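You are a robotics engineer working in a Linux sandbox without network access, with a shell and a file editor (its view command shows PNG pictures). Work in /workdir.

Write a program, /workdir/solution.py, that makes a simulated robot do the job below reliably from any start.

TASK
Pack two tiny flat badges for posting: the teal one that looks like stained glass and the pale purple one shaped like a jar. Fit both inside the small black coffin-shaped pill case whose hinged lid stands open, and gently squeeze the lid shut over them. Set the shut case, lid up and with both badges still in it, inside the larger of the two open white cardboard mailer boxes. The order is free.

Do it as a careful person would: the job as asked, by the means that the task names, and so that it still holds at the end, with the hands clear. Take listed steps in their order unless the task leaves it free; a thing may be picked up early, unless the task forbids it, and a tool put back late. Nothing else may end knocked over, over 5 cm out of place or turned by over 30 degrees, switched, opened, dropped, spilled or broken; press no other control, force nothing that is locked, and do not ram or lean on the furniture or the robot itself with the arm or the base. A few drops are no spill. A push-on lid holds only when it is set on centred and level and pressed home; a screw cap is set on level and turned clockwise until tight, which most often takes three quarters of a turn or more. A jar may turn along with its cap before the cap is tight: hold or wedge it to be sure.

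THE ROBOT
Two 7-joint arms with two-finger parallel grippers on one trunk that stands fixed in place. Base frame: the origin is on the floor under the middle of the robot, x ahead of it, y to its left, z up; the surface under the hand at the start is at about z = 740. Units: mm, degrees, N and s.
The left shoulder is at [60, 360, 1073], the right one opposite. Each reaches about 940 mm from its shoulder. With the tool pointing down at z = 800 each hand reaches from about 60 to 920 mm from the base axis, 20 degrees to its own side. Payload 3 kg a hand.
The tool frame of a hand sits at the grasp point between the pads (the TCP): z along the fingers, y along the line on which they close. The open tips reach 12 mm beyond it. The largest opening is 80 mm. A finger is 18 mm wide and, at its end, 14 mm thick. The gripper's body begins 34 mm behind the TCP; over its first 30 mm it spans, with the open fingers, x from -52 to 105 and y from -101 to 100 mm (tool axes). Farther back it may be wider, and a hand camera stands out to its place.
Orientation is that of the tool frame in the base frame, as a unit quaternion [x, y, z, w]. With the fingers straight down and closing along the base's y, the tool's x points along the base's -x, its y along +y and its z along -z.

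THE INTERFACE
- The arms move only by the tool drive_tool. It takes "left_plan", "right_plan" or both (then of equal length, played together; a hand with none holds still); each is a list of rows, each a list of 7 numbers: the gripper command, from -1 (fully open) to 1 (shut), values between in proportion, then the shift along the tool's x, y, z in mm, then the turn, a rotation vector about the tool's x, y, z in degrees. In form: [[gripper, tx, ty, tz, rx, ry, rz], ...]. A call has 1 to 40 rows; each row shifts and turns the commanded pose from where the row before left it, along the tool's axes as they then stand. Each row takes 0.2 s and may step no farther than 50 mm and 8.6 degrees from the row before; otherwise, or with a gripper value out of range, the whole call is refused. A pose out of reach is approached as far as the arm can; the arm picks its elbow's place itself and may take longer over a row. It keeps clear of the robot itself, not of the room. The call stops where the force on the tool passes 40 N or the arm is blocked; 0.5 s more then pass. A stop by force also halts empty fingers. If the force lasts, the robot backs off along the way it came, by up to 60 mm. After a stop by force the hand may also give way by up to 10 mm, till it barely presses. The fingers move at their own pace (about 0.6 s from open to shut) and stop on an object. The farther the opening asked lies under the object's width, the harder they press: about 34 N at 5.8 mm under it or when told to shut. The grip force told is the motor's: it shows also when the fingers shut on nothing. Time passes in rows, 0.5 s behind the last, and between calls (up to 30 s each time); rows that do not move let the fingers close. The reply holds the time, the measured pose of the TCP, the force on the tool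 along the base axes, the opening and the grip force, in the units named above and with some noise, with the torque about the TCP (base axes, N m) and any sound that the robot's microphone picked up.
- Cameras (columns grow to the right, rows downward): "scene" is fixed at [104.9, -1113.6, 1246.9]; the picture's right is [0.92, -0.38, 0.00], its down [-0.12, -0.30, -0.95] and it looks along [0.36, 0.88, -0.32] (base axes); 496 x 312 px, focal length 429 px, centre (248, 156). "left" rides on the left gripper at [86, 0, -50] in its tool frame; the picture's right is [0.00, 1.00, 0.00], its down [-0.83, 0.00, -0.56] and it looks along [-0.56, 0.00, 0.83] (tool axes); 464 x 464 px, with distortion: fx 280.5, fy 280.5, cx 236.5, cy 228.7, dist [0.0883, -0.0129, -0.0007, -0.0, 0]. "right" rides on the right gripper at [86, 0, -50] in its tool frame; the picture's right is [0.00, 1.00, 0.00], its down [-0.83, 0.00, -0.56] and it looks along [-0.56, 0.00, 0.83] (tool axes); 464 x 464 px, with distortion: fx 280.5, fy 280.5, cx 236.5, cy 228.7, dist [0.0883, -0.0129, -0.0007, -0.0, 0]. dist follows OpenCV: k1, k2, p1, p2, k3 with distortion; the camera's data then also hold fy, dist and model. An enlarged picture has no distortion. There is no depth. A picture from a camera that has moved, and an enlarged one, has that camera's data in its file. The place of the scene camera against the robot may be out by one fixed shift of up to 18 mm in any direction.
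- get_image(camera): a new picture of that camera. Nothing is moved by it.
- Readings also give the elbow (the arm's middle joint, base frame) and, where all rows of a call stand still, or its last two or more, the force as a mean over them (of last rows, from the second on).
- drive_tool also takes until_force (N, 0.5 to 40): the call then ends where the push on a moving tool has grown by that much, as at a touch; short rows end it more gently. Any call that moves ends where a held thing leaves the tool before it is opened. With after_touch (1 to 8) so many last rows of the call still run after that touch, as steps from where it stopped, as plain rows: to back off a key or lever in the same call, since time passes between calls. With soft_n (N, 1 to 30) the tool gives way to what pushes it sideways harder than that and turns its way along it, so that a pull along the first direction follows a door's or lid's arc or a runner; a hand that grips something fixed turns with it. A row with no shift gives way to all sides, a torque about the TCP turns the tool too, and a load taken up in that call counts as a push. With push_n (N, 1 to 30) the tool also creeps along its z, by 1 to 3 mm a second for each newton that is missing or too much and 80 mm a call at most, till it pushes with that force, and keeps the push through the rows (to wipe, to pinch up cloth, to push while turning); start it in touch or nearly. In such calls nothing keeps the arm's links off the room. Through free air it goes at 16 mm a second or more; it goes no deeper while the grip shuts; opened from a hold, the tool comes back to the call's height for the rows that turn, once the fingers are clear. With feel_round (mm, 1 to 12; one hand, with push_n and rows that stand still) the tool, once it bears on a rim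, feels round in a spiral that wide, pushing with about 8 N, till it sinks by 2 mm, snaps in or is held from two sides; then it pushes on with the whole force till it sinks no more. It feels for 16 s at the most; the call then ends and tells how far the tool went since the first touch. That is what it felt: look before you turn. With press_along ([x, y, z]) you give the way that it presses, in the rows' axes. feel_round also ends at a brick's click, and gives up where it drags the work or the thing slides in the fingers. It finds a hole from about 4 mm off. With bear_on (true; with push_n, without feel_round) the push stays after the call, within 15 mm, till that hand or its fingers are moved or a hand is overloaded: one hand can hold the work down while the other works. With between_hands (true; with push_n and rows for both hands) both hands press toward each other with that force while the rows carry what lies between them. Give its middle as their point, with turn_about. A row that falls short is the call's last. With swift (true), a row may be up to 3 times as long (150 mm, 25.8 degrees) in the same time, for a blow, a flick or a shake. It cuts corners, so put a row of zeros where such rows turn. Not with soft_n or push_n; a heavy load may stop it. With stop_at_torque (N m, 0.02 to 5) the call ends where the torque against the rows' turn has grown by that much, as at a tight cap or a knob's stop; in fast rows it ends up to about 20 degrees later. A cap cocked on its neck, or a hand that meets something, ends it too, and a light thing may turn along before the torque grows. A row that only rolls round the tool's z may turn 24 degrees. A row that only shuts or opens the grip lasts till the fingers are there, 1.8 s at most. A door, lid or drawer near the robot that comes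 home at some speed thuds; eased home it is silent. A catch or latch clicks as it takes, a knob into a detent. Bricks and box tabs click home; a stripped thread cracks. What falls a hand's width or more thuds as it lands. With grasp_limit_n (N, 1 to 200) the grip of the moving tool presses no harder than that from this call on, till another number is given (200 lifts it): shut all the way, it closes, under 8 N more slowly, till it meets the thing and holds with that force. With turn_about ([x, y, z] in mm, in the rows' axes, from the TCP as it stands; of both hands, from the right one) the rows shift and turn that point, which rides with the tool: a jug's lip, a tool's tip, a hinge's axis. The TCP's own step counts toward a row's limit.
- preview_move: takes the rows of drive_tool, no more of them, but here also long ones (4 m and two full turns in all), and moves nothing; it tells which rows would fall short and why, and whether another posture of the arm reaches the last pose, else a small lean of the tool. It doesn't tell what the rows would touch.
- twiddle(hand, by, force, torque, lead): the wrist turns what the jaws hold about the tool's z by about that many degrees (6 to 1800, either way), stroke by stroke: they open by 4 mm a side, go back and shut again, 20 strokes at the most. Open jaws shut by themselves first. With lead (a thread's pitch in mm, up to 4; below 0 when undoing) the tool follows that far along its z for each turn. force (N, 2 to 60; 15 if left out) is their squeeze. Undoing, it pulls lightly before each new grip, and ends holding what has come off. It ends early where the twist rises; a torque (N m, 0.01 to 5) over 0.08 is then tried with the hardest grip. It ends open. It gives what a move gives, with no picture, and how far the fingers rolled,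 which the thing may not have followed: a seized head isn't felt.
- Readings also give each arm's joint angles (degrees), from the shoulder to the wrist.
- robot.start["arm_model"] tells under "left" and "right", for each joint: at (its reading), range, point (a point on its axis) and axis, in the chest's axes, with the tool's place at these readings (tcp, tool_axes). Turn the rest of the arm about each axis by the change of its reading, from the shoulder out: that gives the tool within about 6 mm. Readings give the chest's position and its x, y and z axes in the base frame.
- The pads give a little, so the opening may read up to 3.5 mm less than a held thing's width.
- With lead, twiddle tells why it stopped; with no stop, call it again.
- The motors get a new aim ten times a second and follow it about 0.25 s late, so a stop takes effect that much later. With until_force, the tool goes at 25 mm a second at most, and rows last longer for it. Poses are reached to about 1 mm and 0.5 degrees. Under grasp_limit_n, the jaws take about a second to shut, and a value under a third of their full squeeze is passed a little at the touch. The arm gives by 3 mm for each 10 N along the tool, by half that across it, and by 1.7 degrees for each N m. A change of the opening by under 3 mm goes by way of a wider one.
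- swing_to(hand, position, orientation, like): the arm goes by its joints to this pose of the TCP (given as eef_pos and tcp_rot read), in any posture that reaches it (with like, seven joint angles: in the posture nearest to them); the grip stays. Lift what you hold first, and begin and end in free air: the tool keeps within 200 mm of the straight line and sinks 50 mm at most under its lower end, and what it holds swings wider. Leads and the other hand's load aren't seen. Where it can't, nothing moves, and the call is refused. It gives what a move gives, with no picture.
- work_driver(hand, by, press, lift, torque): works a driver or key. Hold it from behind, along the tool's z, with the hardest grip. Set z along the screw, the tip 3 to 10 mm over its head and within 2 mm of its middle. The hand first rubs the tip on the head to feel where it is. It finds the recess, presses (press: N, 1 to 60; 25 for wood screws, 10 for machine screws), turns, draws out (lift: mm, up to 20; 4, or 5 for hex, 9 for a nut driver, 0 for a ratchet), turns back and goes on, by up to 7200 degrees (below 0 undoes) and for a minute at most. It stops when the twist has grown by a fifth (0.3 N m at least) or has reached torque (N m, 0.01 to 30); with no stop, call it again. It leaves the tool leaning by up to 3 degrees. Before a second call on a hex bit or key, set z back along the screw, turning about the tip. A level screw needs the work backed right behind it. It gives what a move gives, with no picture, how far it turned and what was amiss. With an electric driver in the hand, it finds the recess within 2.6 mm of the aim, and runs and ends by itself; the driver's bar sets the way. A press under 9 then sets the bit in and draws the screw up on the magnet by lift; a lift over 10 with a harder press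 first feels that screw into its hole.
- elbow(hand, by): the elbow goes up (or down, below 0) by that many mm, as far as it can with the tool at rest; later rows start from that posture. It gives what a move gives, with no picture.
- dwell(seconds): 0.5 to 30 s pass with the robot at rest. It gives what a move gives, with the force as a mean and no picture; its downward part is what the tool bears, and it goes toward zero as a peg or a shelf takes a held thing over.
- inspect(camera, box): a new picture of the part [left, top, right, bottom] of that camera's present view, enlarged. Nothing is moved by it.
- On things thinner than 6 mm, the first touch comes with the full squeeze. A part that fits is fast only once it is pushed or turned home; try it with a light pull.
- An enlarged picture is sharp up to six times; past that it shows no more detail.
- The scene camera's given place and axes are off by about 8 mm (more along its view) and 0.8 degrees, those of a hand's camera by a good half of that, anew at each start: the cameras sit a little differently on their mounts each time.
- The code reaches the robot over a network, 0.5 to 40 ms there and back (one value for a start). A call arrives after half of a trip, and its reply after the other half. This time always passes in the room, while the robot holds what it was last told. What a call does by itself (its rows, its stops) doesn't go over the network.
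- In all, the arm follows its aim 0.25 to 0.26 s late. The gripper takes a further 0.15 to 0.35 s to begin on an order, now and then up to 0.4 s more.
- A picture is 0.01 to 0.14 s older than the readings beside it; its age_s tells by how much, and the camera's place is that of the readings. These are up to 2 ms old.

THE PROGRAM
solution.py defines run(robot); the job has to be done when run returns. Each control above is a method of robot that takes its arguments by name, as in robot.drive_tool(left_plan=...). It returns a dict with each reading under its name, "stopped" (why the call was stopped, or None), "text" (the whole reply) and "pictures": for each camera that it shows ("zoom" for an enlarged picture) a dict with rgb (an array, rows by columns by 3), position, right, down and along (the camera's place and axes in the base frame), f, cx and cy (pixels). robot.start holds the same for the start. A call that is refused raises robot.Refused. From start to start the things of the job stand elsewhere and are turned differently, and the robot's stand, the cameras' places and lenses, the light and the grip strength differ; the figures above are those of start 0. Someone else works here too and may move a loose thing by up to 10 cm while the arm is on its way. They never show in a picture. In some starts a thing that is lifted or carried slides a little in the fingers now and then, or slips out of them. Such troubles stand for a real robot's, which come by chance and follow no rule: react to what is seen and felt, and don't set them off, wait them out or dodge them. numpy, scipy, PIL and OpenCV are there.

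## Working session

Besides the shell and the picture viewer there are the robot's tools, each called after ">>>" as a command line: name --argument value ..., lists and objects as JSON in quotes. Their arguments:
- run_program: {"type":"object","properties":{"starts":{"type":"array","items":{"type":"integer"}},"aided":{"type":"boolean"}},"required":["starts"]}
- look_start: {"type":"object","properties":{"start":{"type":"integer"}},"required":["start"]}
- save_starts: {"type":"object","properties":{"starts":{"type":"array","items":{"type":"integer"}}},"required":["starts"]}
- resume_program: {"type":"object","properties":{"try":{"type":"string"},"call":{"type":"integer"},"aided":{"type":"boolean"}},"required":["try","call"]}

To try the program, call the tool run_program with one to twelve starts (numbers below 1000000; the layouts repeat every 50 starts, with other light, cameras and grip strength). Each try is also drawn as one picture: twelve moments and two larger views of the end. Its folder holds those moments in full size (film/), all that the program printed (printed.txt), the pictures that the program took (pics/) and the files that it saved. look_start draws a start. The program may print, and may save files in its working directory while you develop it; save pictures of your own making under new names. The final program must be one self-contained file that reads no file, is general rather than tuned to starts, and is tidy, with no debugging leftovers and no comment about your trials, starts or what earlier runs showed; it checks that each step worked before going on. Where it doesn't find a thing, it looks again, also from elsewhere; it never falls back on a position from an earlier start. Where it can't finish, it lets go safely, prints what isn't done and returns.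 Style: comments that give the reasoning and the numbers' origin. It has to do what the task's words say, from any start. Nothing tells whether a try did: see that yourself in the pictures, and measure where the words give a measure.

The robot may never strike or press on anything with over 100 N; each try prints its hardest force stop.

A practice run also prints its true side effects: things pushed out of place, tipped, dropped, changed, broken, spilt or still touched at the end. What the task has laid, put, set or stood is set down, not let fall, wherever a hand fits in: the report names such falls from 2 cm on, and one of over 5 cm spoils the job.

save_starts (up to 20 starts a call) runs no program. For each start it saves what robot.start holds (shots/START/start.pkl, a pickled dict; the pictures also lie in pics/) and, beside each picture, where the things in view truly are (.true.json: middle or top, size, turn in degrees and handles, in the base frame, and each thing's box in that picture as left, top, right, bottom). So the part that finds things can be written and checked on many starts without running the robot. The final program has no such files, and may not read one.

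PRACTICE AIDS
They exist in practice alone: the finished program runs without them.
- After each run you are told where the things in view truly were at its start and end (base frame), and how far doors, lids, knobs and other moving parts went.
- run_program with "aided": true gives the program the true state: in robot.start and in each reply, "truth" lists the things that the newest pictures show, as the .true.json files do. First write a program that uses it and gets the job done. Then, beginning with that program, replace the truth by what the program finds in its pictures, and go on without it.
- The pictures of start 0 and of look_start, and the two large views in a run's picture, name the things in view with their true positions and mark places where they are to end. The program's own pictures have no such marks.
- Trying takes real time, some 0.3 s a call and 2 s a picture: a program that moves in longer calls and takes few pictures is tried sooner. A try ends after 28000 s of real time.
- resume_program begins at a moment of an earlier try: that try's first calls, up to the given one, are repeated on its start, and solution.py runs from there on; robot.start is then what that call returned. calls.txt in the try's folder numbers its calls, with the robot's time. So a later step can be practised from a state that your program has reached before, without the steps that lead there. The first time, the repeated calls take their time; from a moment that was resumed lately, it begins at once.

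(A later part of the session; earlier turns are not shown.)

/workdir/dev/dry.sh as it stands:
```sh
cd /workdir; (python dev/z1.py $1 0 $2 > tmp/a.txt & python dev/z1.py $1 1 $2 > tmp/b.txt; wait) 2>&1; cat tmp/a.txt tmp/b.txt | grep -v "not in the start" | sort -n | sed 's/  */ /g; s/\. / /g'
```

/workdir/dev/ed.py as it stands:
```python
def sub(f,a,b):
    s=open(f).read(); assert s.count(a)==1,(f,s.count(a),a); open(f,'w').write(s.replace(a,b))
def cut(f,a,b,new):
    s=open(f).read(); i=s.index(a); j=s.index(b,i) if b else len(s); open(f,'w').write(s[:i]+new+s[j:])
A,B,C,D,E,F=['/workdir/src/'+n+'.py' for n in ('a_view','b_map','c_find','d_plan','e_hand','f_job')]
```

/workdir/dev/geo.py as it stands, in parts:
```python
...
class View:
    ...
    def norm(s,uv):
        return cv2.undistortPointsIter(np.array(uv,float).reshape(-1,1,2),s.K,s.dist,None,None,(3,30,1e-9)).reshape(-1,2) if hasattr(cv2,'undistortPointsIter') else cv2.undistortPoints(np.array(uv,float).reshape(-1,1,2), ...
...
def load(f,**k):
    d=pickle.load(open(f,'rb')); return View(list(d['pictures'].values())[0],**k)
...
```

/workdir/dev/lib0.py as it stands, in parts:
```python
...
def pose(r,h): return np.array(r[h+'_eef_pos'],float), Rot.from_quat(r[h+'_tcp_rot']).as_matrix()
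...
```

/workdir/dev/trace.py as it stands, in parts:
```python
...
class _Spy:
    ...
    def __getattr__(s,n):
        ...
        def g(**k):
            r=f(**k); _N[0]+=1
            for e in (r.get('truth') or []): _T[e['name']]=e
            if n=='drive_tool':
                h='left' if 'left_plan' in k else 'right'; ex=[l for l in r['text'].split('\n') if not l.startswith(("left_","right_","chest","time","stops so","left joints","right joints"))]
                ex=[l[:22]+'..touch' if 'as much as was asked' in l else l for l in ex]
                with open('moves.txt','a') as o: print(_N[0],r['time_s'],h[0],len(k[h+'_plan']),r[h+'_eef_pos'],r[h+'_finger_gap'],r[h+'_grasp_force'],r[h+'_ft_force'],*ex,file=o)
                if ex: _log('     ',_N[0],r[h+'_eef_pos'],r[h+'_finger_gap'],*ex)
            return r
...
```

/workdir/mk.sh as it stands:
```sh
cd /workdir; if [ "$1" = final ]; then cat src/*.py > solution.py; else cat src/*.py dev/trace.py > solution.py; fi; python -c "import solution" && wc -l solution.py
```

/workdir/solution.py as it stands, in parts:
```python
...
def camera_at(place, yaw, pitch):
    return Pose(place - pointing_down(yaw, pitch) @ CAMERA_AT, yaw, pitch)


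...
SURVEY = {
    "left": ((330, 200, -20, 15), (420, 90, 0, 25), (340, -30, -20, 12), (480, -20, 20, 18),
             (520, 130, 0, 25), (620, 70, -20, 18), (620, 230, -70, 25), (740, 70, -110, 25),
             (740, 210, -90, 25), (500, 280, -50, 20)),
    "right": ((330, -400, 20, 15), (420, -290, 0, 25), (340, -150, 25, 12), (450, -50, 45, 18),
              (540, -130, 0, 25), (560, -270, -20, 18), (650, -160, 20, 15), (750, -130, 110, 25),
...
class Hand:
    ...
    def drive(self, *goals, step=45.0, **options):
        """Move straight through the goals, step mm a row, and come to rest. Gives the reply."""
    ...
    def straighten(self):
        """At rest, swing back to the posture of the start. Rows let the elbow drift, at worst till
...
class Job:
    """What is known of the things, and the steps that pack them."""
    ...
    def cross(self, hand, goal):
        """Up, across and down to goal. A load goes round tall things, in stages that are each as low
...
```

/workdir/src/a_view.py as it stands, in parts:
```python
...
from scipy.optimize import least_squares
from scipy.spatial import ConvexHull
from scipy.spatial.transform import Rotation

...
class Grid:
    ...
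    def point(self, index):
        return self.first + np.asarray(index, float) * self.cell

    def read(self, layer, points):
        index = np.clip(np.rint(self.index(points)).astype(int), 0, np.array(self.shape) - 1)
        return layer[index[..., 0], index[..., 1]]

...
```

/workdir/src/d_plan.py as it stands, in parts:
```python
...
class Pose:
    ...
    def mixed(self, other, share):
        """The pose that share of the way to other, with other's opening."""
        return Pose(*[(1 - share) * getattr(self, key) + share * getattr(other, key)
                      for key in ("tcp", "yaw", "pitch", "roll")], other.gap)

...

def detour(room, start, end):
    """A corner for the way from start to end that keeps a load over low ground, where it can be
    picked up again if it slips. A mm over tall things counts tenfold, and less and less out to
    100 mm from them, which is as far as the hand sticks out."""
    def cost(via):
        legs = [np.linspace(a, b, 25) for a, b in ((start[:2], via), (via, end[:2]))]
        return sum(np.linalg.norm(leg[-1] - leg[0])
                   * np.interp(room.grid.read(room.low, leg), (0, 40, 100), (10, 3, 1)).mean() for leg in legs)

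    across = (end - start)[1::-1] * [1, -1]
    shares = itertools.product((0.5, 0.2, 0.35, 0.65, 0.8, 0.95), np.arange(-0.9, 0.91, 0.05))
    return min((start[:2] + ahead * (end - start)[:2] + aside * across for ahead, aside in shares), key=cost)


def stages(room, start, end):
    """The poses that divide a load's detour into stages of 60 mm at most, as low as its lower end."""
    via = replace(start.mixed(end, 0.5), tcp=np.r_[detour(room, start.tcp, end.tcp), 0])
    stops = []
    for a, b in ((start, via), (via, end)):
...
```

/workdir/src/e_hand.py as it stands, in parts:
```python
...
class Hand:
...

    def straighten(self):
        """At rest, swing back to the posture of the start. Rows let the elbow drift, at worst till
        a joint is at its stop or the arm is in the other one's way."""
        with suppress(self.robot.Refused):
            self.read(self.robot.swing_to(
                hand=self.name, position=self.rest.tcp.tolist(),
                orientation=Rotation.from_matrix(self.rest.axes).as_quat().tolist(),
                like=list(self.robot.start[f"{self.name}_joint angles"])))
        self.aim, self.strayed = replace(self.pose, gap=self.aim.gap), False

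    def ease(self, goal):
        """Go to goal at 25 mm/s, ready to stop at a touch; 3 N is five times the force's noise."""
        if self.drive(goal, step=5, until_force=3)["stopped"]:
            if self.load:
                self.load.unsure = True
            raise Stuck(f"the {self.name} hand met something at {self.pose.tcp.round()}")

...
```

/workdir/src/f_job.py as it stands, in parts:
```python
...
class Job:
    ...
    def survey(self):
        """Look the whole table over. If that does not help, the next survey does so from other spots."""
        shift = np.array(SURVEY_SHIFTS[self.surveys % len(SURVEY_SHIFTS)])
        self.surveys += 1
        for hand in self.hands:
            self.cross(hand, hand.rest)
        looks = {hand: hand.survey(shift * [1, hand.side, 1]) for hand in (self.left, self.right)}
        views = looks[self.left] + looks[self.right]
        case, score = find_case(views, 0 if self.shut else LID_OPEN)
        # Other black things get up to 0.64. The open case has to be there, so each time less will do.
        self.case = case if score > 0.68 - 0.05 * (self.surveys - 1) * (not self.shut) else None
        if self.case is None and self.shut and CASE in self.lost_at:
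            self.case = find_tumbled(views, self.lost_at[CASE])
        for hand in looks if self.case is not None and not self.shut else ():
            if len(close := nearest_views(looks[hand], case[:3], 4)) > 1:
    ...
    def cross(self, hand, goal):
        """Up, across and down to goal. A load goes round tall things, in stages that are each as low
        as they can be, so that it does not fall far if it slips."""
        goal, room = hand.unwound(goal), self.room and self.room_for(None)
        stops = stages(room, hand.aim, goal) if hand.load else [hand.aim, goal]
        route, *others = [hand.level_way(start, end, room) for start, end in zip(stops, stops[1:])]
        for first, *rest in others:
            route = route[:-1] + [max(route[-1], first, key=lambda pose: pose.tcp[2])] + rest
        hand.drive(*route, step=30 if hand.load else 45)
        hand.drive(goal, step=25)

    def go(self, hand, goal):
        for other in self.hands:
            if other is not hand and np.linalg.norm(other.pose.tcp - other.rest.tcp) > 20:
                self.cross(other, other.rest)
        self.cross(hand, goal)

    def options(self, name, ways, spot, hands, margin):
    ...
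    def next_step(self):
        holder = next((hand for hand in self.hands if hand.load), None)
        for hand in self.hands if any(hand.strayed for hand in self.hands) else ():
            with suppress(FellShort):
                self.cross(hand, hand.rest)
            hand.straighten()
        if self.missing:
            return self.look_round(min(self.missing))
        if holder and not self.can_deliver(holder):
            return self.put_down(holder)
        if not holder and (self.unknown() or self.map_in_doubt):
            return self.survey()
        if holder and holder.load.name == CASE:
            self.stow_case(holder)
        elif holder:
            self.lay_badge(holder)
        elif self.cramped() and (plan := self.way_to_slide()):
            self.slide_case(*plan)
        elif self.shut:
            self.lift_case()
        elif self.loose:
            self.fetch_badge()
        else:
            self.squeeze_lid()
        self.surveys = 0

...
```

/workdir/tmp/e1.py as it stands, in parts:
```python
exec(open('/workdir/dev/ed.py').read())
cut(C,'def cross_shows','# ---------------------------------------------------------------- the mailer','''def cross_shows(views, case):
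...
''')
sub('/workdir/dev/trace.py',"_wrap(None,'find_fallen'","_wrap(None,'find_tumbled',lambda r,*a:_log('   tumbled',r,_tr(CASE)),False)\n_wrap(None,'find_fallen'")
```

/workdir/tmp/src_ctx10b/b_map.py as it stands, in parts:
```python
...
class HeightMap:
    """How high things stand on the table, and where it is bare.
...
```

View /workdir/tmp/m.png

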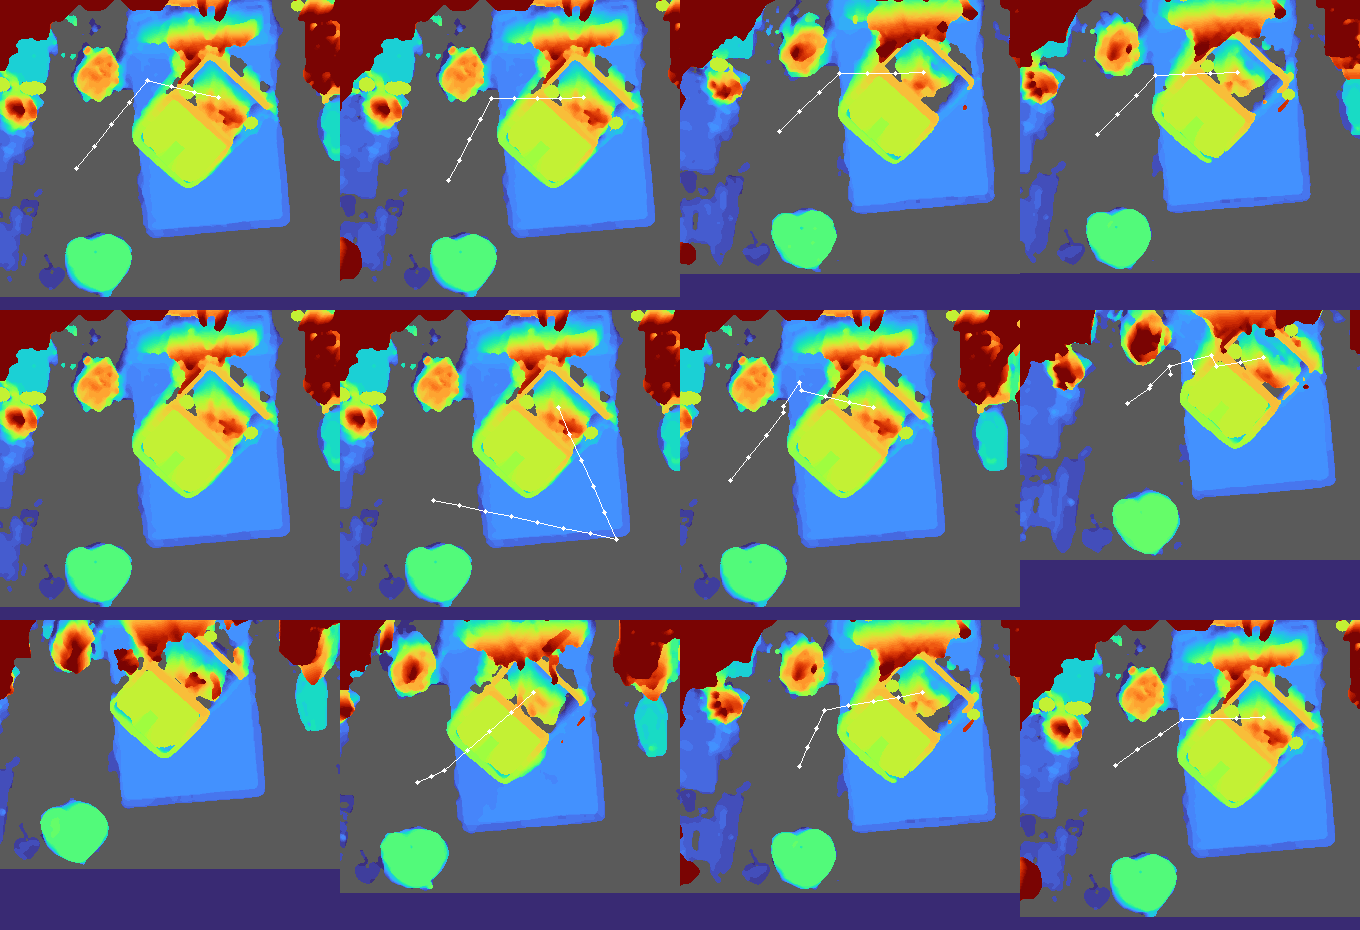

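```bash
cd /workdir && cat > /tmp/e.py <<'E'
exec(open('/workdir/dev/ed.py').read())
cut(D,'''def detour(room, start, end):''',None,'''def detour(room, start, end):
    """Poses some 60 mm apart on a way from start to end that keeps a load over low ground, where it
    does no harm and can be picked up again if it slips. A mm over tall things counts as 30, and as
    less and less out to 100 mm from them, which is as far as the hand sticks out."""
    mesh = np.argwhere(np.ones(room.grid.shape)[::15, ::15]) * 15
    places = np.vstack([start.tcp[:2], end.tcp[:2], room.grid.point(mesh)])
    lengths = np.linalg.norm(places[:, None] - places, axis=2)
    weights = np.interp(room.grid.read(room.low, (places[:, None] + places) / 2), (0, 40, 100), (30, 6, 1))
    # The 3 mm added for each stop favour few long stages over many short ones.
    costs = (lengths * (2 * weights + weights.diagonal() + weights.diagonal()[:, None]) / 4 + 3) * (lengths < 70)
    _, onward = dijkstra(costs, indices=1, return_predecessors=True)
    path = [0]
    while onward[path[-1]] > 1:
        path.append(onward[path[-1]])
    height = min(start.tcp[2], end.tcp[2])
    return [start, *[replace(start.mixed(end, k / len(path)), tcp=np.r_[places[node], height])
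                     for k, node in enumerate(path[1:], 1)], end]
''')
sub(F,'stages(room, hand.aim, goal)','detour(room, hand.aim, goal)')
sub(A,'from scipy.spatial import ConvexHull\n','from scipy.sparse.csgraph import dijkstra\nfrom scipy.spatial import ConvexHull\n')
E
python /tmp/e.py && sed -n 104,122p src/a_view.py && python dev/r1.py
```

```text
class Grid:
    """Square cells on a level plane: rows run along x, columns along y."""

    def __init__(self, low, high, cell):
        self.cell = cell
        self.first = np.array(low[:2], float) + cell / 2
        self.shape = tuple(int(round((b - a) / cell)) for a, b in zip(low[:2], high[:2]))

    @classmethod
    def around(cls, middle, reach, cell):
        return cls(np.array(middle[:2]) - reach, np.array(middle[:2]) + reach, cell)

    def index(self, points):
        return (np.asarray(points)[..., :2] - self.first) / self.cell

    def point(self, index):
        return self.first + np.asarray(index, float) * self.cell

0 0.09s [802, 802, 817, 817, 817, 817, 817, 817, 817, 817, 892, 922, 922, 922, 922] 98 753
1 0.06s [802, 802, 802, 817, 817, 817, 817, 817, 817, 817, 817, 892, 922, 922, 922, 922] 113 719
2 0.06s [802, 802, 802, 802, 817, 817, 817, 817, 817, 817, 907, 907, 907, 922, 922] 65 784
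3 0.05s [802, 802, 817, 817, 817, 817, 817, 817, 817, 907, 907, 907, 922, 922] 51 733
5 0.06s [802, 802, 817, 817, 817, 817, 817, 817, 817, 817, 892, 922, 922, 922, 922] 98 732
6 0.06s [802, 802, 817, 817, 817, 817, 817, 817, 817, 817, 877, 922, 922, 922, 922, 922] 68 747
7 0.06s [847, 847, 802, 817, 817, 817, 817, 817, 817, 817, 817, 817, 892, 922, 937, 937, 937, 922] 15 836
9 0.06s [802, 802, 817, 817, 817, 817, 817, 817, 817, 907, 922, 922, 952, 952, 922] 31 748
10 0.06s [802, 817, 817, 817, 817, 817, 817, 817, 877, 907, 907, 907, 922, 922] 65 678
11 0.06s [817, 817, 802, 802, 817, 817, 817, 817, 817, 817, 817, 817, 892, 922, 922, 922, 922] 95 779
```

View /workdir/tmp/m.png

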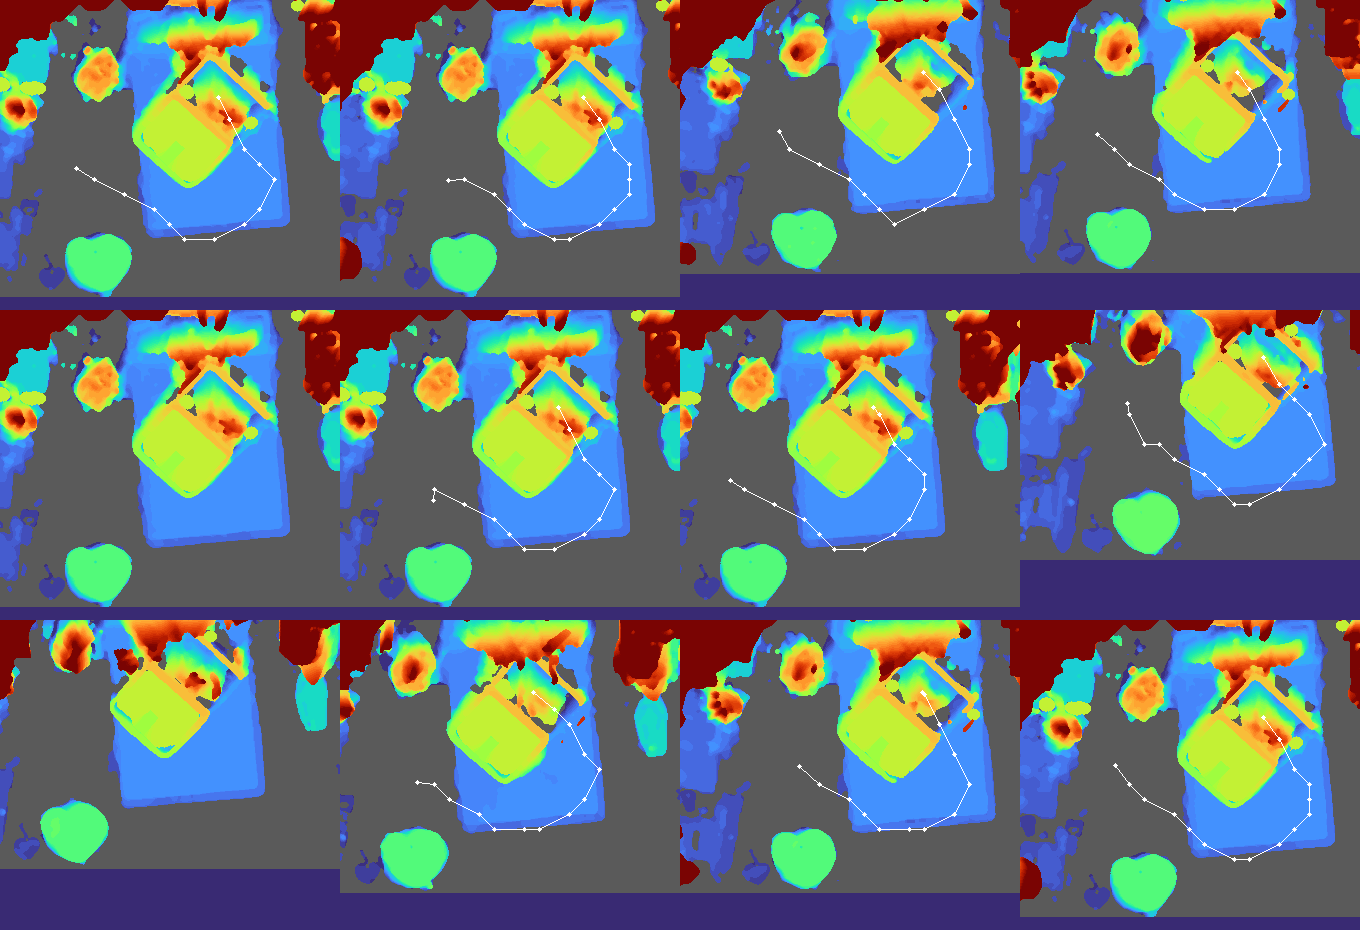

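```bash
cd /workdir && sh mk.sh final && python - <<'E'
import pickle
d=pickle.load(open('/workdir/shots/3/start.pkl','rb'))
am={h:{k:(v.tolist() if hasattr(v,'tolist') else v) for k,v in d['arm_model'][h].items()} for h in ('left','right')} if isinstance(d['arm_model']['left'],dict) else None
open('/workdir/solution.py','a').write(f'''

def run(robot):
    print([ (k,robot.start[k]) for k in robot.start if 'joint' in k or 'elbow' in k])
    class R:
        Refused=robot.Refused
        start=dict(robot.start); start['arm_model']={am!r}
        start['left_joint angles']={list(d['left_joint angles'])!r}; start['right_joint angles']={list(d['right_joint angles'])!r}
        def __getattr__(s,n):
            def g(**k):
                r=getattr(robot,n)(**k); h=k.get('hand') or ('left' if 'left_plan' in k else 'right')
                if n!='get_image': print(n,h,r[h+'_eef_pos'],r[h+'_joint angles'],r[h+'_elbow'],r[h+'_finger_gap'],r['stopped'],r['time_s'])
                return r
            return g
    j=Job(R())
    for hand in j.hands:
        j.cross(hand,hand.rest); hand.straighten()
    for x,y,yaw,pitch in SURVEY['left']:
        j.left.drive(camera_at(np.array([x,y,1090.]),yaw,pitch))
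    j.left.drive(j.left.rest)
''')
E
sed -n 96,100p runs/035_start361/calls.txt | cut -c1-150
```

```text
1936 solution.py
96 174.6 s drive_tool
97 175.5 s drive_tool
98 180.6 s drive_tool
99 181.9 s drive_tool
100 182.8 s drive_tool
```

>>> resume_program --try "035_start361" --call 98

```text
start 361: the program ran to its end; ended at 214 s after 17 calls; force stops 0; side effects: none; picture: runs/036_start361/film.png
truly, at the start (base frame, mm): stained glass badge middle [312.0, -340.0, 741.0], turned -115.0 degrees; hinged pill case middle [610.0, 83.0, 748.0], turned -11.0 degrees; pill case lid middle [579.0, 88.0, 772.0], turned to 115.0 degrees (shut 0.0, open 115.0); large white mailer box top [700.0, -211.0, 762.0], turned -132.0 degrees; right dust flap of the large white mailer box middle [637.0, -277.0, 844.0], turned to 125.0 degrees (shut 0.0, open 200.0); pen button middle [479.0, 197.0, 746.0], slid to -0.0 (shut 0.0, open 5.0); plush bat middle [677.0, 186.0, 793.0]; sealed tube of pins middle [586.0, 217.0, 756.0], turned -65.0 degrees; bookmark middle [435.0, 173.0, 745.0], turned -90.0 degrees; skull charm middle [471.0, 235.0, 743.0], turned -90.0 degrees; heart box lid middle [370.0, 31.0, 786.0], turned -90.0 degrees; lid of the large white mailer box middle [622.0, -140.0, 817.0], turned to 192.4 degrees (shut 0.0, open 205.0); spider pen middle [406.0, 202.0, 747.0], turned -95.0 degrees; string doll middle [608.0, 185.0, 752.0], turned -90.0 degrees; skeleton leg middle [542.0, 286.0, 753.0], turned to 9.3 degrees (shut -45.0, open 45.0); zombie charm middle [487.0, 264.0, 741.0], turned -90.0 degrees
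truly, at the end (base frame, mm): stained glass badge middle [330.0, -340.0, 741.0], turned -167.0 degrees; hinged pill case middle [522.0, 73.0, 748.0], turned -27.0 degrees; pill case lid middle [493.0, 86.0, 772.0], turned to 115.0 degrees (shut 0.0, open 115.0); coffin box lid middle [409.0, 348.0, 782.0], turned -90.0 degrees; printed zip pouch middle [405.0, 506.0, 756.0], its own corners [[348.0, 591.0, 753.0], [320.0, 430.0, 754.0], [498.0, 401.0, 759.0], [507.0, 633.0, 757.0]], 97% lying open; cat keychain middle [401.0, -598.0, 742.0], turned -90.0 degrees; key ring middle [454.0, -606.0, 742.0], turned to 0.0 degrees (shut -80.0, open 80.0); back long flap of the tall grey carton middle [622.0, 736.0, 976.0], turned to 91.0 degrees (shut 0.0, open 200.0); coffin box middle [409.0, 348.0, 759.0], turned -90.0 degrees; skeleton sock middle [417.0, 619.0, 747.0], its own corners [[349.0, 647.0, 741.0], [294.0, 517.0, 738.0], [579.0, 602.0, 747.0], [591.0, 670.0, 742.0]], 100% lying open; skeleton hand on backing card middle [563.0, 515.0, 743.0], turned -90.0 degrees; postage stamp badge middle [500.0, -500.0, 741.0], turned -90.0 degrees; potion bottle ornament middle [547.0, 378.0, 748.0], turned -90.0 degrees; potion bottle ornament middle [553.0, 394.0, 744.0], turned -90.0 degrees; postal scale tare button middle [614.0, -655.0, 759.0], slid to -0.0 (shut 0.0, open 2.0); potion bottle ornament middle [585.0, 382.0, 746.0], turned -90.0 degrees
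truly, parts that move: pill case lid turns from 0 (shut) to 115 (open) degrees: 115 at the start, 115 to 115 on the way, 115 at the end; right dust flap of the large white mailer box turns from 0 (shut) to 200 (open) degrees: 125 at the start, 125 to 125 on the way, 125 at the end; pen button slides from 0 (shut) to 5 (open) mm: -0 at the start, -0 to -0 on the way, -0 at the end; lid of the large white mailer box turns from 0 (shut) to 205 (open) degrees: 192.4 at the start, 192.4 to 192.4 on the way, 192.4 at the end; skeleton leg turns from -45 (shut) to 45 (open) degrees: 9.3 at the start, 9.3 to 9.3 on the way, 9.3 at the end; key ring turns from -80 (shut) to 80 (open) degrees: -0.1 at the start, -0.1 to 0 on the way, 0 at the end; back long flap of the tall grey carton turns from 0 (shut) to 200 (open) degrees: 91 at the start, 91 to 91 on the way, 91 at the end; postal scale tare button slides from 0 (shut) to 2 (open) mm: -0 at the start, -0 to -0 on the way, -0 at the end
[('left_joint angles', [151.1, -23.1, -89.8, 125.6, -29.7, 65.3, -13.3]), ('left_elbow', [207.6, 346.0, 1364.0]), ('right_joint angles', [63.1, 56.1, -115.3, 132.8, 49.1, 83.3, -75.1]), ('right_elbow', [235.8, -177.0, 1280.5]), ("left joints allow a turn about the tool's z of", [220.0, -70.0])]
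drive_tool right [420.2, -620.0, 1079.3] [63.8, 55.1, -115.4, 132.9, 48.4, 82.5, -74.0] [229.5, -179.6, 1282.0] 79.9 None 181.9
drive_tool right [419.6, -619.6, 1079.8] [63.9, 55.1, -115.5, 133.0, 48.3, 82.6, -74.0] [231.5, -179.1, 1284.6] 79.9 None 182.8
swing_to right [419.5, -619.7, 1079.8] [-0.3, -22.0, -33.0, 136.7, -13.3, 62.6, -25.2] [4.1, -403.6, 1391.2] 79.9 None 186.6
drive_tool left [421.4, 482.2, 1079.0] [52.3, -61.6, -56.4, 142.9, -47.2, 84.9, 22.1] [-41.9, 606.2, 1264.1] 79.9 None 190.3
drive_tool left [420.0, 479.2, 1080.0] [52.2, -61.6, -56.0, 143.2, -47.0, 85.0, 22.3] [-41.3, 604.4, 1266.1] 79.9 None 191.2
swing_to left [420.7, 480.2, 1079.5] [1.2, -31.8, -17.9, 147.0, -10.5, 63.8, -9.6] [-38.3, 386.3, 1383.8] 79.9 None 193.4
drive_tool left [395.4, 177.0, 1016.6] [21.8, -16.1, 5.7, 142.2, 3.7, 68.9, 5.5] [47.4, 354.3, 1395.5] 79.9 None 195.5
drive_tool left [476.3, 88.9, 1009.5] [21.8, 7.8, 7.1, 115.9, 11.1, 78.4, 24.4] [170.2, 303.5, 1373.9] 79.9 None 197.0
drive_tool left [410.2, -56.9, 1022.9] [32.3, 8.3, 16.5, 113.9, 3.8, 68.5, 27.0] [151.2, 274.4, 1375.3] 79.9 None 198.7
drive_tool left [545.0, 5.0, 1019.2] [24.6, 18.3, 8.3, 100.8, 12.4, 72.5, 47.6] [217.1, 276.5, 1347.6] 79.9 None 200.7
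drive_tool left [574.5, 128.0, 1009.4] [16.1, 20.3, 5.8, 98.0, 7.2, 85.1, 20.2] [236.7, 298.3, 1341.1] 79.9 None 202.2
drive_tool left [683.2, 47.2, 1016.1] [21.8, 46.0, 7.9, 55.5, -3.4, 96.6, 8.1] [320.8, 242.3, 1233.8] 79.9 None 203.7
drive_tool left [637.1, 175.8, 1008.2] [14.9, 23.8, 10.0, 94.1, -21.7, 81.5, -38.5] [251.1, 293.7, 1330.4] 79.9 None 206.0
drive_tool left [719.5, 18.6, 1006.6] [25.0, 45.5, 14.2, 61.8, -34.6, 82.8, -66.9] [304.7, 222.5, 1237.9] 79.9 None 207.9
drive_tool left [740.5, 152.1, 1007.6] [16.4, 40.6, 10.3, 68.6, -29.3, 83.8, -58.5] [312.9, 271.9, 1262.3] 79.9 None 209.4
drive_tool left [542.2, 229.8, 1015.0] [9.9, 5.1, 9.1, 118.6, -11.4, 74.1, -26.2] [166.1, 328.5, 1379.5] 79.9 None 211.3
drive_tool left [420.7, 482.3, 1082.4] [-9.5, -30.5, -8.3, 146.7, -4.8, 63.6, -14.3] [-28.6, 357.5, 1386.8] 79.9 None 213.9
```

```bash
cd /workdir && cat > /tmp/e.py <<'E'
exec(open('/workdir/dev/ed.py').read())
cut(E,'''    def straighten(self):''','''    def ease(self''','''    def straighten(self):
        """Swing to rest in the posture of the start. Rows let the elbow drift, at worst till a joint
        is at its stop or the arm is in the other one's way. A swing may sink by 50 mm."""
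        if self.pose.tcp[2] > HeightMap.levels[-1] + 100:
            with suppress(self.robot.Refused):
                self.read(self.robot.swing_to(
                    hand=self.name, position=self.rest.tcp.tolist(),
                    orientation=Rotation.from_matrix(self.rest.axes).as_quat().tolist(),
                    like=list(self.robot.start[f"{self.name}_joint angles"])))
            self.aim, self.strayed = replace(self.pose, gap=self.aim.gap), False

''')
sub(F,'''    def go(self, hand, goal):
        for other in self.hands:
            if other is not hand and np.linalg.norm(other.pose.tcp - other.rest.tcp) > 20:
                self.cross(other, other.rest)
        self.cross(hand, goal)
''','''    def retire(self, hand):
        """Send a hand to its rest, out of the other one's way."""
        if hand.strayed or np.linalg.norm(hand.pose.tcp - hand.rest.tcp) > 20:
            try:
                self.cross(hand, hand.rest)
            finally:
                hand.straighten()

    def go(self, hand, goal):
        for other in self.hands:
            if other is not hand or hand.strayed:
                self.retire(other)
        self.cross(hand, goal)
''')
sub(F,'''        for hand in self.hands if any(hand.strayed for hand in self.hands) else ():
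            with suppress(FellShort):
                self.cross(hand, hand.rest)
            hand.straighten()
''','')
sub(F,'''        for hand in self.hands:
            self.cross(hand, hand.rest)
        looks''','''        for hand in self.hands:
            self.retire(hand)
        looks''')
E
python /tmp/e.py && python - <<'E'
exec(open('/workdir/dev/ed.py').read())
T='/workdir/dev/trace.py'
sub(T,"r[h+'_ft_force'],*ex,file=o)","r[h+'_ft_force'],[int(a) for a in r[h+'_joint angles']],*ex,file=o)")
E
sh mk.sh && awk 'length>110{print FILENAME": "FNR}' src/*.py; timeout 280 sh dev/dry.sh plain | cut -c1-150 | awk '{print $2}' | sort | uniq -c
```

```text
2003 solution.py
src/d_plan.py: 325
     40 ok
```

```bash
cd /workdir && cat > /tmp/e.py <<'E'
exec(open('/workdir/dev/ed.py').read())
cut(D,'''    weights = np.interp(room.grid.read(room.low, (places''','''    _, onward''','''    weights = np.interp(room.grid.read(room.low, (places[:, None] + places) / 2), (0, 40, 100), (30, 6, 1))
    weights = (2 * weights + weights.diagonal() + weights.diagonal()[:, None]) / 4  # its middle and ends
    costs = (lengths * weights + 3) * (lengths < 70)  # 3 mm for each stop favour the longer stages
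''')
E
python /tmp/e.py && sh mk.sh && awk 'length>110{print FILENAME": "FNR}' src/*.py; python dev/r1.py | head -3
```

```text
2003 solution.py
0 0.09s [802, 802, 817, 817, 817, 817, 817, 817, 817, 817, 892, 922, 922, 922, 922] 98 753
1 0.05s [802, 802, 802, 817, 817, 817, 817, 817, 817, 817, 817, 892, 922, 922, 922, 922] 113 719
2 0.06s [802, 802, 802, 802, 817, 817, 817, 817, 817, 817, 907, 907, 907, 922, 922] 65 784
```

>>> run_program --starts '[363,364,365,366,367,368,369,370,371,372,373,374]' --aided true

```text
start 363: the program ran to its end; ended at 342 s after 199 calls; force stops 0; side effects: none; picture: runs/037_start363/film.png
truly, at the start (base frame, mm): stained glass badge middle [553.0, -365.0, 741.0], turned 38.0 degrees; hinged pill case middle [746.0, 106.0, 748.0], turned -13.0 degrees; skull jar badge middle [485.0, -127.0, 741.0], turned -107.0 degrees; pill case lid middle [715.0, 112.0, 772.0], turned to 115.0 degrees (shut 0.0, open 115.0); large white mailer box top [800.0, -160.0, 762.0], turned -132.0 degrees; right dust flap of the large white mailer box middle [737.0, -227.0, 844.0], turned to 125.0 degrees (shut 0.0, open 200.0); lid of the large white mailer box middle [722.0, -90.0, 817.0], turned to 192.4 degrees (shut 0.0, open 205.0); tuck of the large white mailer box middle [678.0, -49.0, 806.0], turned to 86.0 degrees (shut 0.0, open 90.0); plush bat middle [777.0, 236.0, 793.0]; sealed tube of pins middle [685.0, 267.0, 756.0], turned -65.0 degrees; string doll middle [708.0, 235.0, 752.0], turned -90.0 degrees; pen button middle [579.0, 247.0, 746.0], slid to -0.0 (shut 0.0, open 5.0); skeleton leg middle [642.0, 336.0, 753.0], turned to 9.3 degrees (shut -45.0, open 45.0); skeleton arm middle [700.0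, 325.0, 753.0], turned to 0.8 degrees (shut -45.0, open 45.0); postage stamp badge middle [600.0, -450.0, 741.0], turned -90.0 degrees; jointed skeleton toy middle [701.0, 375.0, 774.0], turned -90.0 degrees
truly, at the end (base frame, mm): hinged pill case middle [809.0, -155.0, 770.0], turned -27.0 degrees; pill case lid middle [809.0, -153.0, 781.0], turned to -0.0 degrees (shut 0.0, open 115.0); coffin box lid middle [509.0, 398.0, 782.0], turned -90.0 degrees; printed zip pouch middle [504.0, 556.0, 756.0], its own corners [[448.0, 641.0, 753.0], [420.0, 480.0, 754.0], [598.0, 451.0, 759.0], [607.0, 683.0, 757.0]], 97% lying open; coffin box middle [509.0, 398.0, 759.0], turned -90.0 degrees; cat keychain middle [501.0, -548.0, 742.0], turned -90.0 degrees; ghost earrings on card middle [485.0, 343.0, 747.0], turned -90.0 degrees; key ring middle [555.0, -556.0, 742.0], turned to 0.0 degrees (shut -80.0, open 80.0); oval ghost plaque middle [520.0, -750.0, 742.0], turned -90.0 degrees; sticky note pack middle [510.0, 296.0, 744.0], turned -90.0 degrees; rag doll charm middle [592.0, 353.0, 747.0], turned -90.0 degrees; skeleton sock middle [517.0, 669.0, 747.0], its own corners [[449.0, 698.0, 741.0], [394.0, 567.0, 738.0], [678.0, 652.0, 747.0], [691.0, 720.0, 742.0]], 100% lying open; potion bottle ornament middle [647.0, 428.0, 748.0], turned -90.0 degrees; zombie charm middle [586.0, 314.0, 741.0], turned -90.0 degrees; spider pen middle [506.0, 252.0, 747.0], turned -95.0 degrees; skull charm middle [571.0, 285.0, 743.0], turned -90.0 degrees
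truly, parts that move: pill case lid turns from 0 (shut) to 115 (open) degrees: 115 at the start, -0 to 115 on the way, -0 at the end; right dust flap of the large white mailer box turns from 0 (shut) to 200 (open) degrees: 125 at the start, 125 to 125 on the way, 125 at the end; lid of the large white mailer box turns from 0 (shut) to 205 (open) degrees: 192.4 at the start, 192.4 to 192.5 on the way, 192.5 at the end; tuck of the large white mailer box turns from 0 (shut) to 90 (open) degrees: 86 at the start, 86 to 86 on the way, 86 at the end; pen button slides from 0 (shut) to 5 (open) mm: -0 at the start, -0 to -0 on the way, -0 at the end; skeleton leg turns from -45 (shut) to 45 (open) degrees: 9.3 at the start, -15 to 9.3 on the way, 9.3 at the end; skeleton arm turns from -45 (shut) to 45 (open) degrees: 0.8 at the start, 0.8 to 0.8 on the way, 0.8 at the end; key ring turns from -80 (shut) to 80 (open) degrees: 0 at the start, -0.1 to 0 on the way, 0 at the end
Setback: the teal badge is no longer under the hand.
Setback: the teal badge does not show in the case.
Done.

start 364: the program ran to its end; ended at 275 s after 159 calls; force stops 0; side effects: none; picture: runs/037_start364/film.png
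truly, at the start (base frame, mm): stained glass badge middle [455.0, -169.0, 741.0], turned -118.0 degrees; hinged pill case middle [689.0, 85.0, 748.0], turned 136.0 degrees; skull jar badge middle [610.0, 18.0, 741.0], turned -80.0 degrees; pill case lid middle [712.0, 64.0, 772.0], turned to 115.0 degrees (shut 0.0, open 115.0); large white mailer box top [800.0, -211.0, 762.0], turned -132.0 degrees; tuck of the large white mailer box middle [678.0, -100.0, 806.0], turned to 86.0 degrees (shut 0.0, open 90.0); lid of the large white mailer box middle [722.0, -140.0, 817.0], turned to 192.4 degrees (shut 0.0, open 205.0); right dust flap of the large white mailer box middle [737.0, -277.0, 844.0], turned to 125.0 degrees (shut 0.0, open 200.0); coffin box lid middle [509.0, 348.0, 782.0], turned -90.0 degrees; heart box lid middle [470.0, 31.0, 786.0], turned -90.0 degrees; steel rod middle [649.0, -52.0, 744.0], turned -90.0 degrees; sticky note pack middle [510.0, 246.0, 744.0], turned -90.0 degrees; skull charm middle [571.0, 234.0, 743.0], turned -90.0 degrees; rag doll charm middle [592.0, 303.0, 747.0], turned -90.0 degrees; spider pen middle [506.0, 202.0, 747.0], turned -95.0 degrees; ghost earrings on card middle [485.0, 293.0, 747.0], turned -90.0 degrees
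truly, at the end (base frame, mm): stained glass badge middle [800.0, -207.0, 766.0], turned 137.0 degrees; hinged pill case middle [802.0, -202.0, 770.0], turned 155.0 degrees; skull jar badge middle [799.0, -205.0, 769.0], turned 165.0 degrees; pill case lid middle [802.0, -204.0, 781.0], turned to -0.0 degrees (shut 0.0, open 115.0); coffin box lid middle [509.0, 348.0, 782.0], turned -90.0 degrees; cat keychain middle [501.0, -598.0, 742.0], turned -90.0 degrees; coffin box middle [509.0, 348.0, 759.0], turned -90.0 degrees; key ring middle [554.0, -606.0, 742.0], turned to 0.0 degrees (shut -80.0, open 80.0); ghost earrings on card middle [485.0, 293.0, 747.0], turned -90.0 degrees; oval ghost plaque middle [520.0, -800.0, 742.0], turned -90.0 degrees; postage stamp badge middle [600.0, -500.0, 741.0], turned -90.0 degrees; potion bottle ornament middle [647.0, 378.0, 748.0], turned -90.0 degrees; skeleton hand on backing card middle [663.0, 514.0, 743.0], turned -90.0 degrees; rag doll charm middle [592.0, 303.0, 747.0], turned -90.0 degrees; sticky note pack middle [510.0, 246.0, 744.0], turned -90.0 degrees; skeleton leg middle [638.0, 311.0, 754.0], turned to -15.0 degrees (shut -45.0, open 45.0)
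truly, parts that move: pill case lid turns from 0 (shut) to 115 (open) degrees: 115 at the start, 0 to 115 on the way, -0 at the end; tuck of the large white mailer box turns from 0 (shut) to 90 (open) degrees: 86 at the start, 86 to 86 on the way, 86 at the end; lid of the large white mailer box turns from 0 (shut) to 205 (open) degrees: 192.4 at the start, 192.4 to 192.6 on the way, 192.6 at the end; right dust flap of the large white mailer box turns from 0 (shut) to 200 (open) degrees: 125 at the start, 125 to 125 on the way, 125 at the end; skeleton leg turns from -45 (shut) to 45 (open) degrees: 9.3 at the start, -15 to 9.3 on the way, -15 at the end; pen button slides from 0 (shut) to 5 (open) mm: -0 at the start, -0 to -0 on the way, -0 at the end; key ring turns from -80 (shut) to 80 (open) degrees: -0.1 at the start, -0.1 to 0 on the way, 0 at the end; left dust flap of the large white mailer box turns from 0 (shut) to 200 (open) degrees: 96 at the start, 96 to 96 on the way, 96 at the end
Done.

start 365: the program ran to its end; ended at 429 s after 238 calls; force stops 0; side effects: white mailer box flap was changed; picture: runs/037_start365/film.png
truly, at the start (base frame, mm): stained glass badge middle [526.0, -369.0, 741.0], turned 151.0 degrees; hinged pill case middle [662.0, 122.0, 748.0], turned 130.0 degrees; skull jar badge middle [427.0, -26.0, 741.0], turned 149.0 degrees; pill case lid middle [682.0, 98.0, 772.0], turned to 115.0 degrees (shut 0.0, open 115.0); large white mailer box top [800.0, -161.0, 762.0], turned -132.0 degrees; sealed tube of pins middle [686.0, 267.0, 756.0], turned -65.0 degrees; pen button middle [579.0, 247.0, 746.0], slid to -0.0 (shut 0.0, open 5.0); plush bat middle [777.0, 236.0, 793.0]; bookmark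 middle [535.0, 223.0, 745.0], turned -90.0 degrees; string doll middle [708.0, 235.0, 752.0], turned -90.0 degrees; skull charm middle [571.0, 284.0, 743.0], turned -90.0 degrees; skeleton leg middle [642.0, 336.0, 753.0], turned to 9.3 degrees (shut -45.0, open 45.0); zombie charm middle [587.0, 314.0, 741.0], turned -90.0 degrees; spider pen middle [506.0, 252.0, 747.0], turned -95.0 degrees; skeleton arm middle [700.0, 325.0, 753.0], turned to 0.8 degrees (shut -45.0, open 45.0); skeleton leg middle [638.0, 361.0, 754.0], turned to -15.0 degrees (shut -45.0, open 45.0)
truly, at the end (base frame, mm): hinged pill case middle [827.0, -150.0, 770.0], turned -13.0 degrees; pill case lid middle [826.0, -148.0, 781.0], turned to -0.0 degrees (shut 0.0, open 115.0); coffin box lid middle [509.0, 398.0, 782.0], turned -90.0 degrees; printed zip pouch middle [505.0, 556.0, 756.0], its own corners [[448.0, 641.0, 753.0], [420.0, 480.0, 754.0], [598.0, 451.0, 759.0], [607.0, 683.0, 757.0]], 97% lying open; coffin box middle [509.0, 398.0, 759.0], turned -90.0 degrees; cat keychain middle [501.0, -548.0, 742.0], turned -90.0 degrees; ghost earrings on card middle [485.0, 343.0, 747.0], turned -90.0 degrees; key ring middle [554.0, -556.0, 742.0], turned to 0.0 degrees (shut -80.0, open 80.0); oval ghost plaque middle [520.0, -750.0, 742.0], turned -90.0 degrees; sticky note pack middle [510.0, 296.0, 744.0], turned -90.0 degrees; rag doll charm middle [592.0, 353.0, 747.0], turned -90.0 degrees; potion bottle ornament middle [647.0, 428.0, 748.0], turned -90.0 degrees; potion bottle ornament middle [653.0, 444.0, 744.0], turned -90.0 degrees; skeleton leg middle [638.0, 361.0, 754.0], turned to -15.0 degrees (shut -45.0, open 45.0); zombie charm middle [587.0, 314.0, 741.0],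 turned -90.0 degrees; spider pen middle [506.0, 252.0, 747.0], turned -95.0 degrees
truly, parts that move: pill case lid turns from 0 (shut) to 115 (open) degrees: 115 at the start, -0 to 115 on the way, -0 at the end; pen button slides from 0 (shut) to 5 (open) mm: -0 at the start, -0 to -0 on the way, -0 at the end; skeleton leg turns from -45 (shut) to 45 (open) degrees: 9.3 at the start, 9.3 to 9.3 on the way, 9.3 at the end; skeleton arm turns from -45 (shut) to 45 (open) degrees: 0.8 at the start, 0.8 to 0.8 on the way, 0.8 at the end; skeleton leg turns from -45 (shut) to 45 (open) degrees: -15 at the start, -15 to -15 on the way, -15 at the end; key ring turns from -80 (shut) to 80 (open) degrees: 0 at the start, -0.1 to 0 on the way, 0 at the end; skeleton leg turns from -45 (shut) to 45 (open) degrees: -15 at the start, -15 to 9.3 on the way, -15 at the end; tuck of the large white mailer box turns from 0 (shut) to 90 (open) degrees: 86 at the start, 86 to 86 on the way, 86 at the end
Setback: the mailer is not where it was.
Setback: the right hand did not get to [ 828. -141.  953.].
Done.

start 366: the program ran to its end; ended at 285 s after 170 calls; force stops 0; side effects: none; picture: runs/037_start366/film.png
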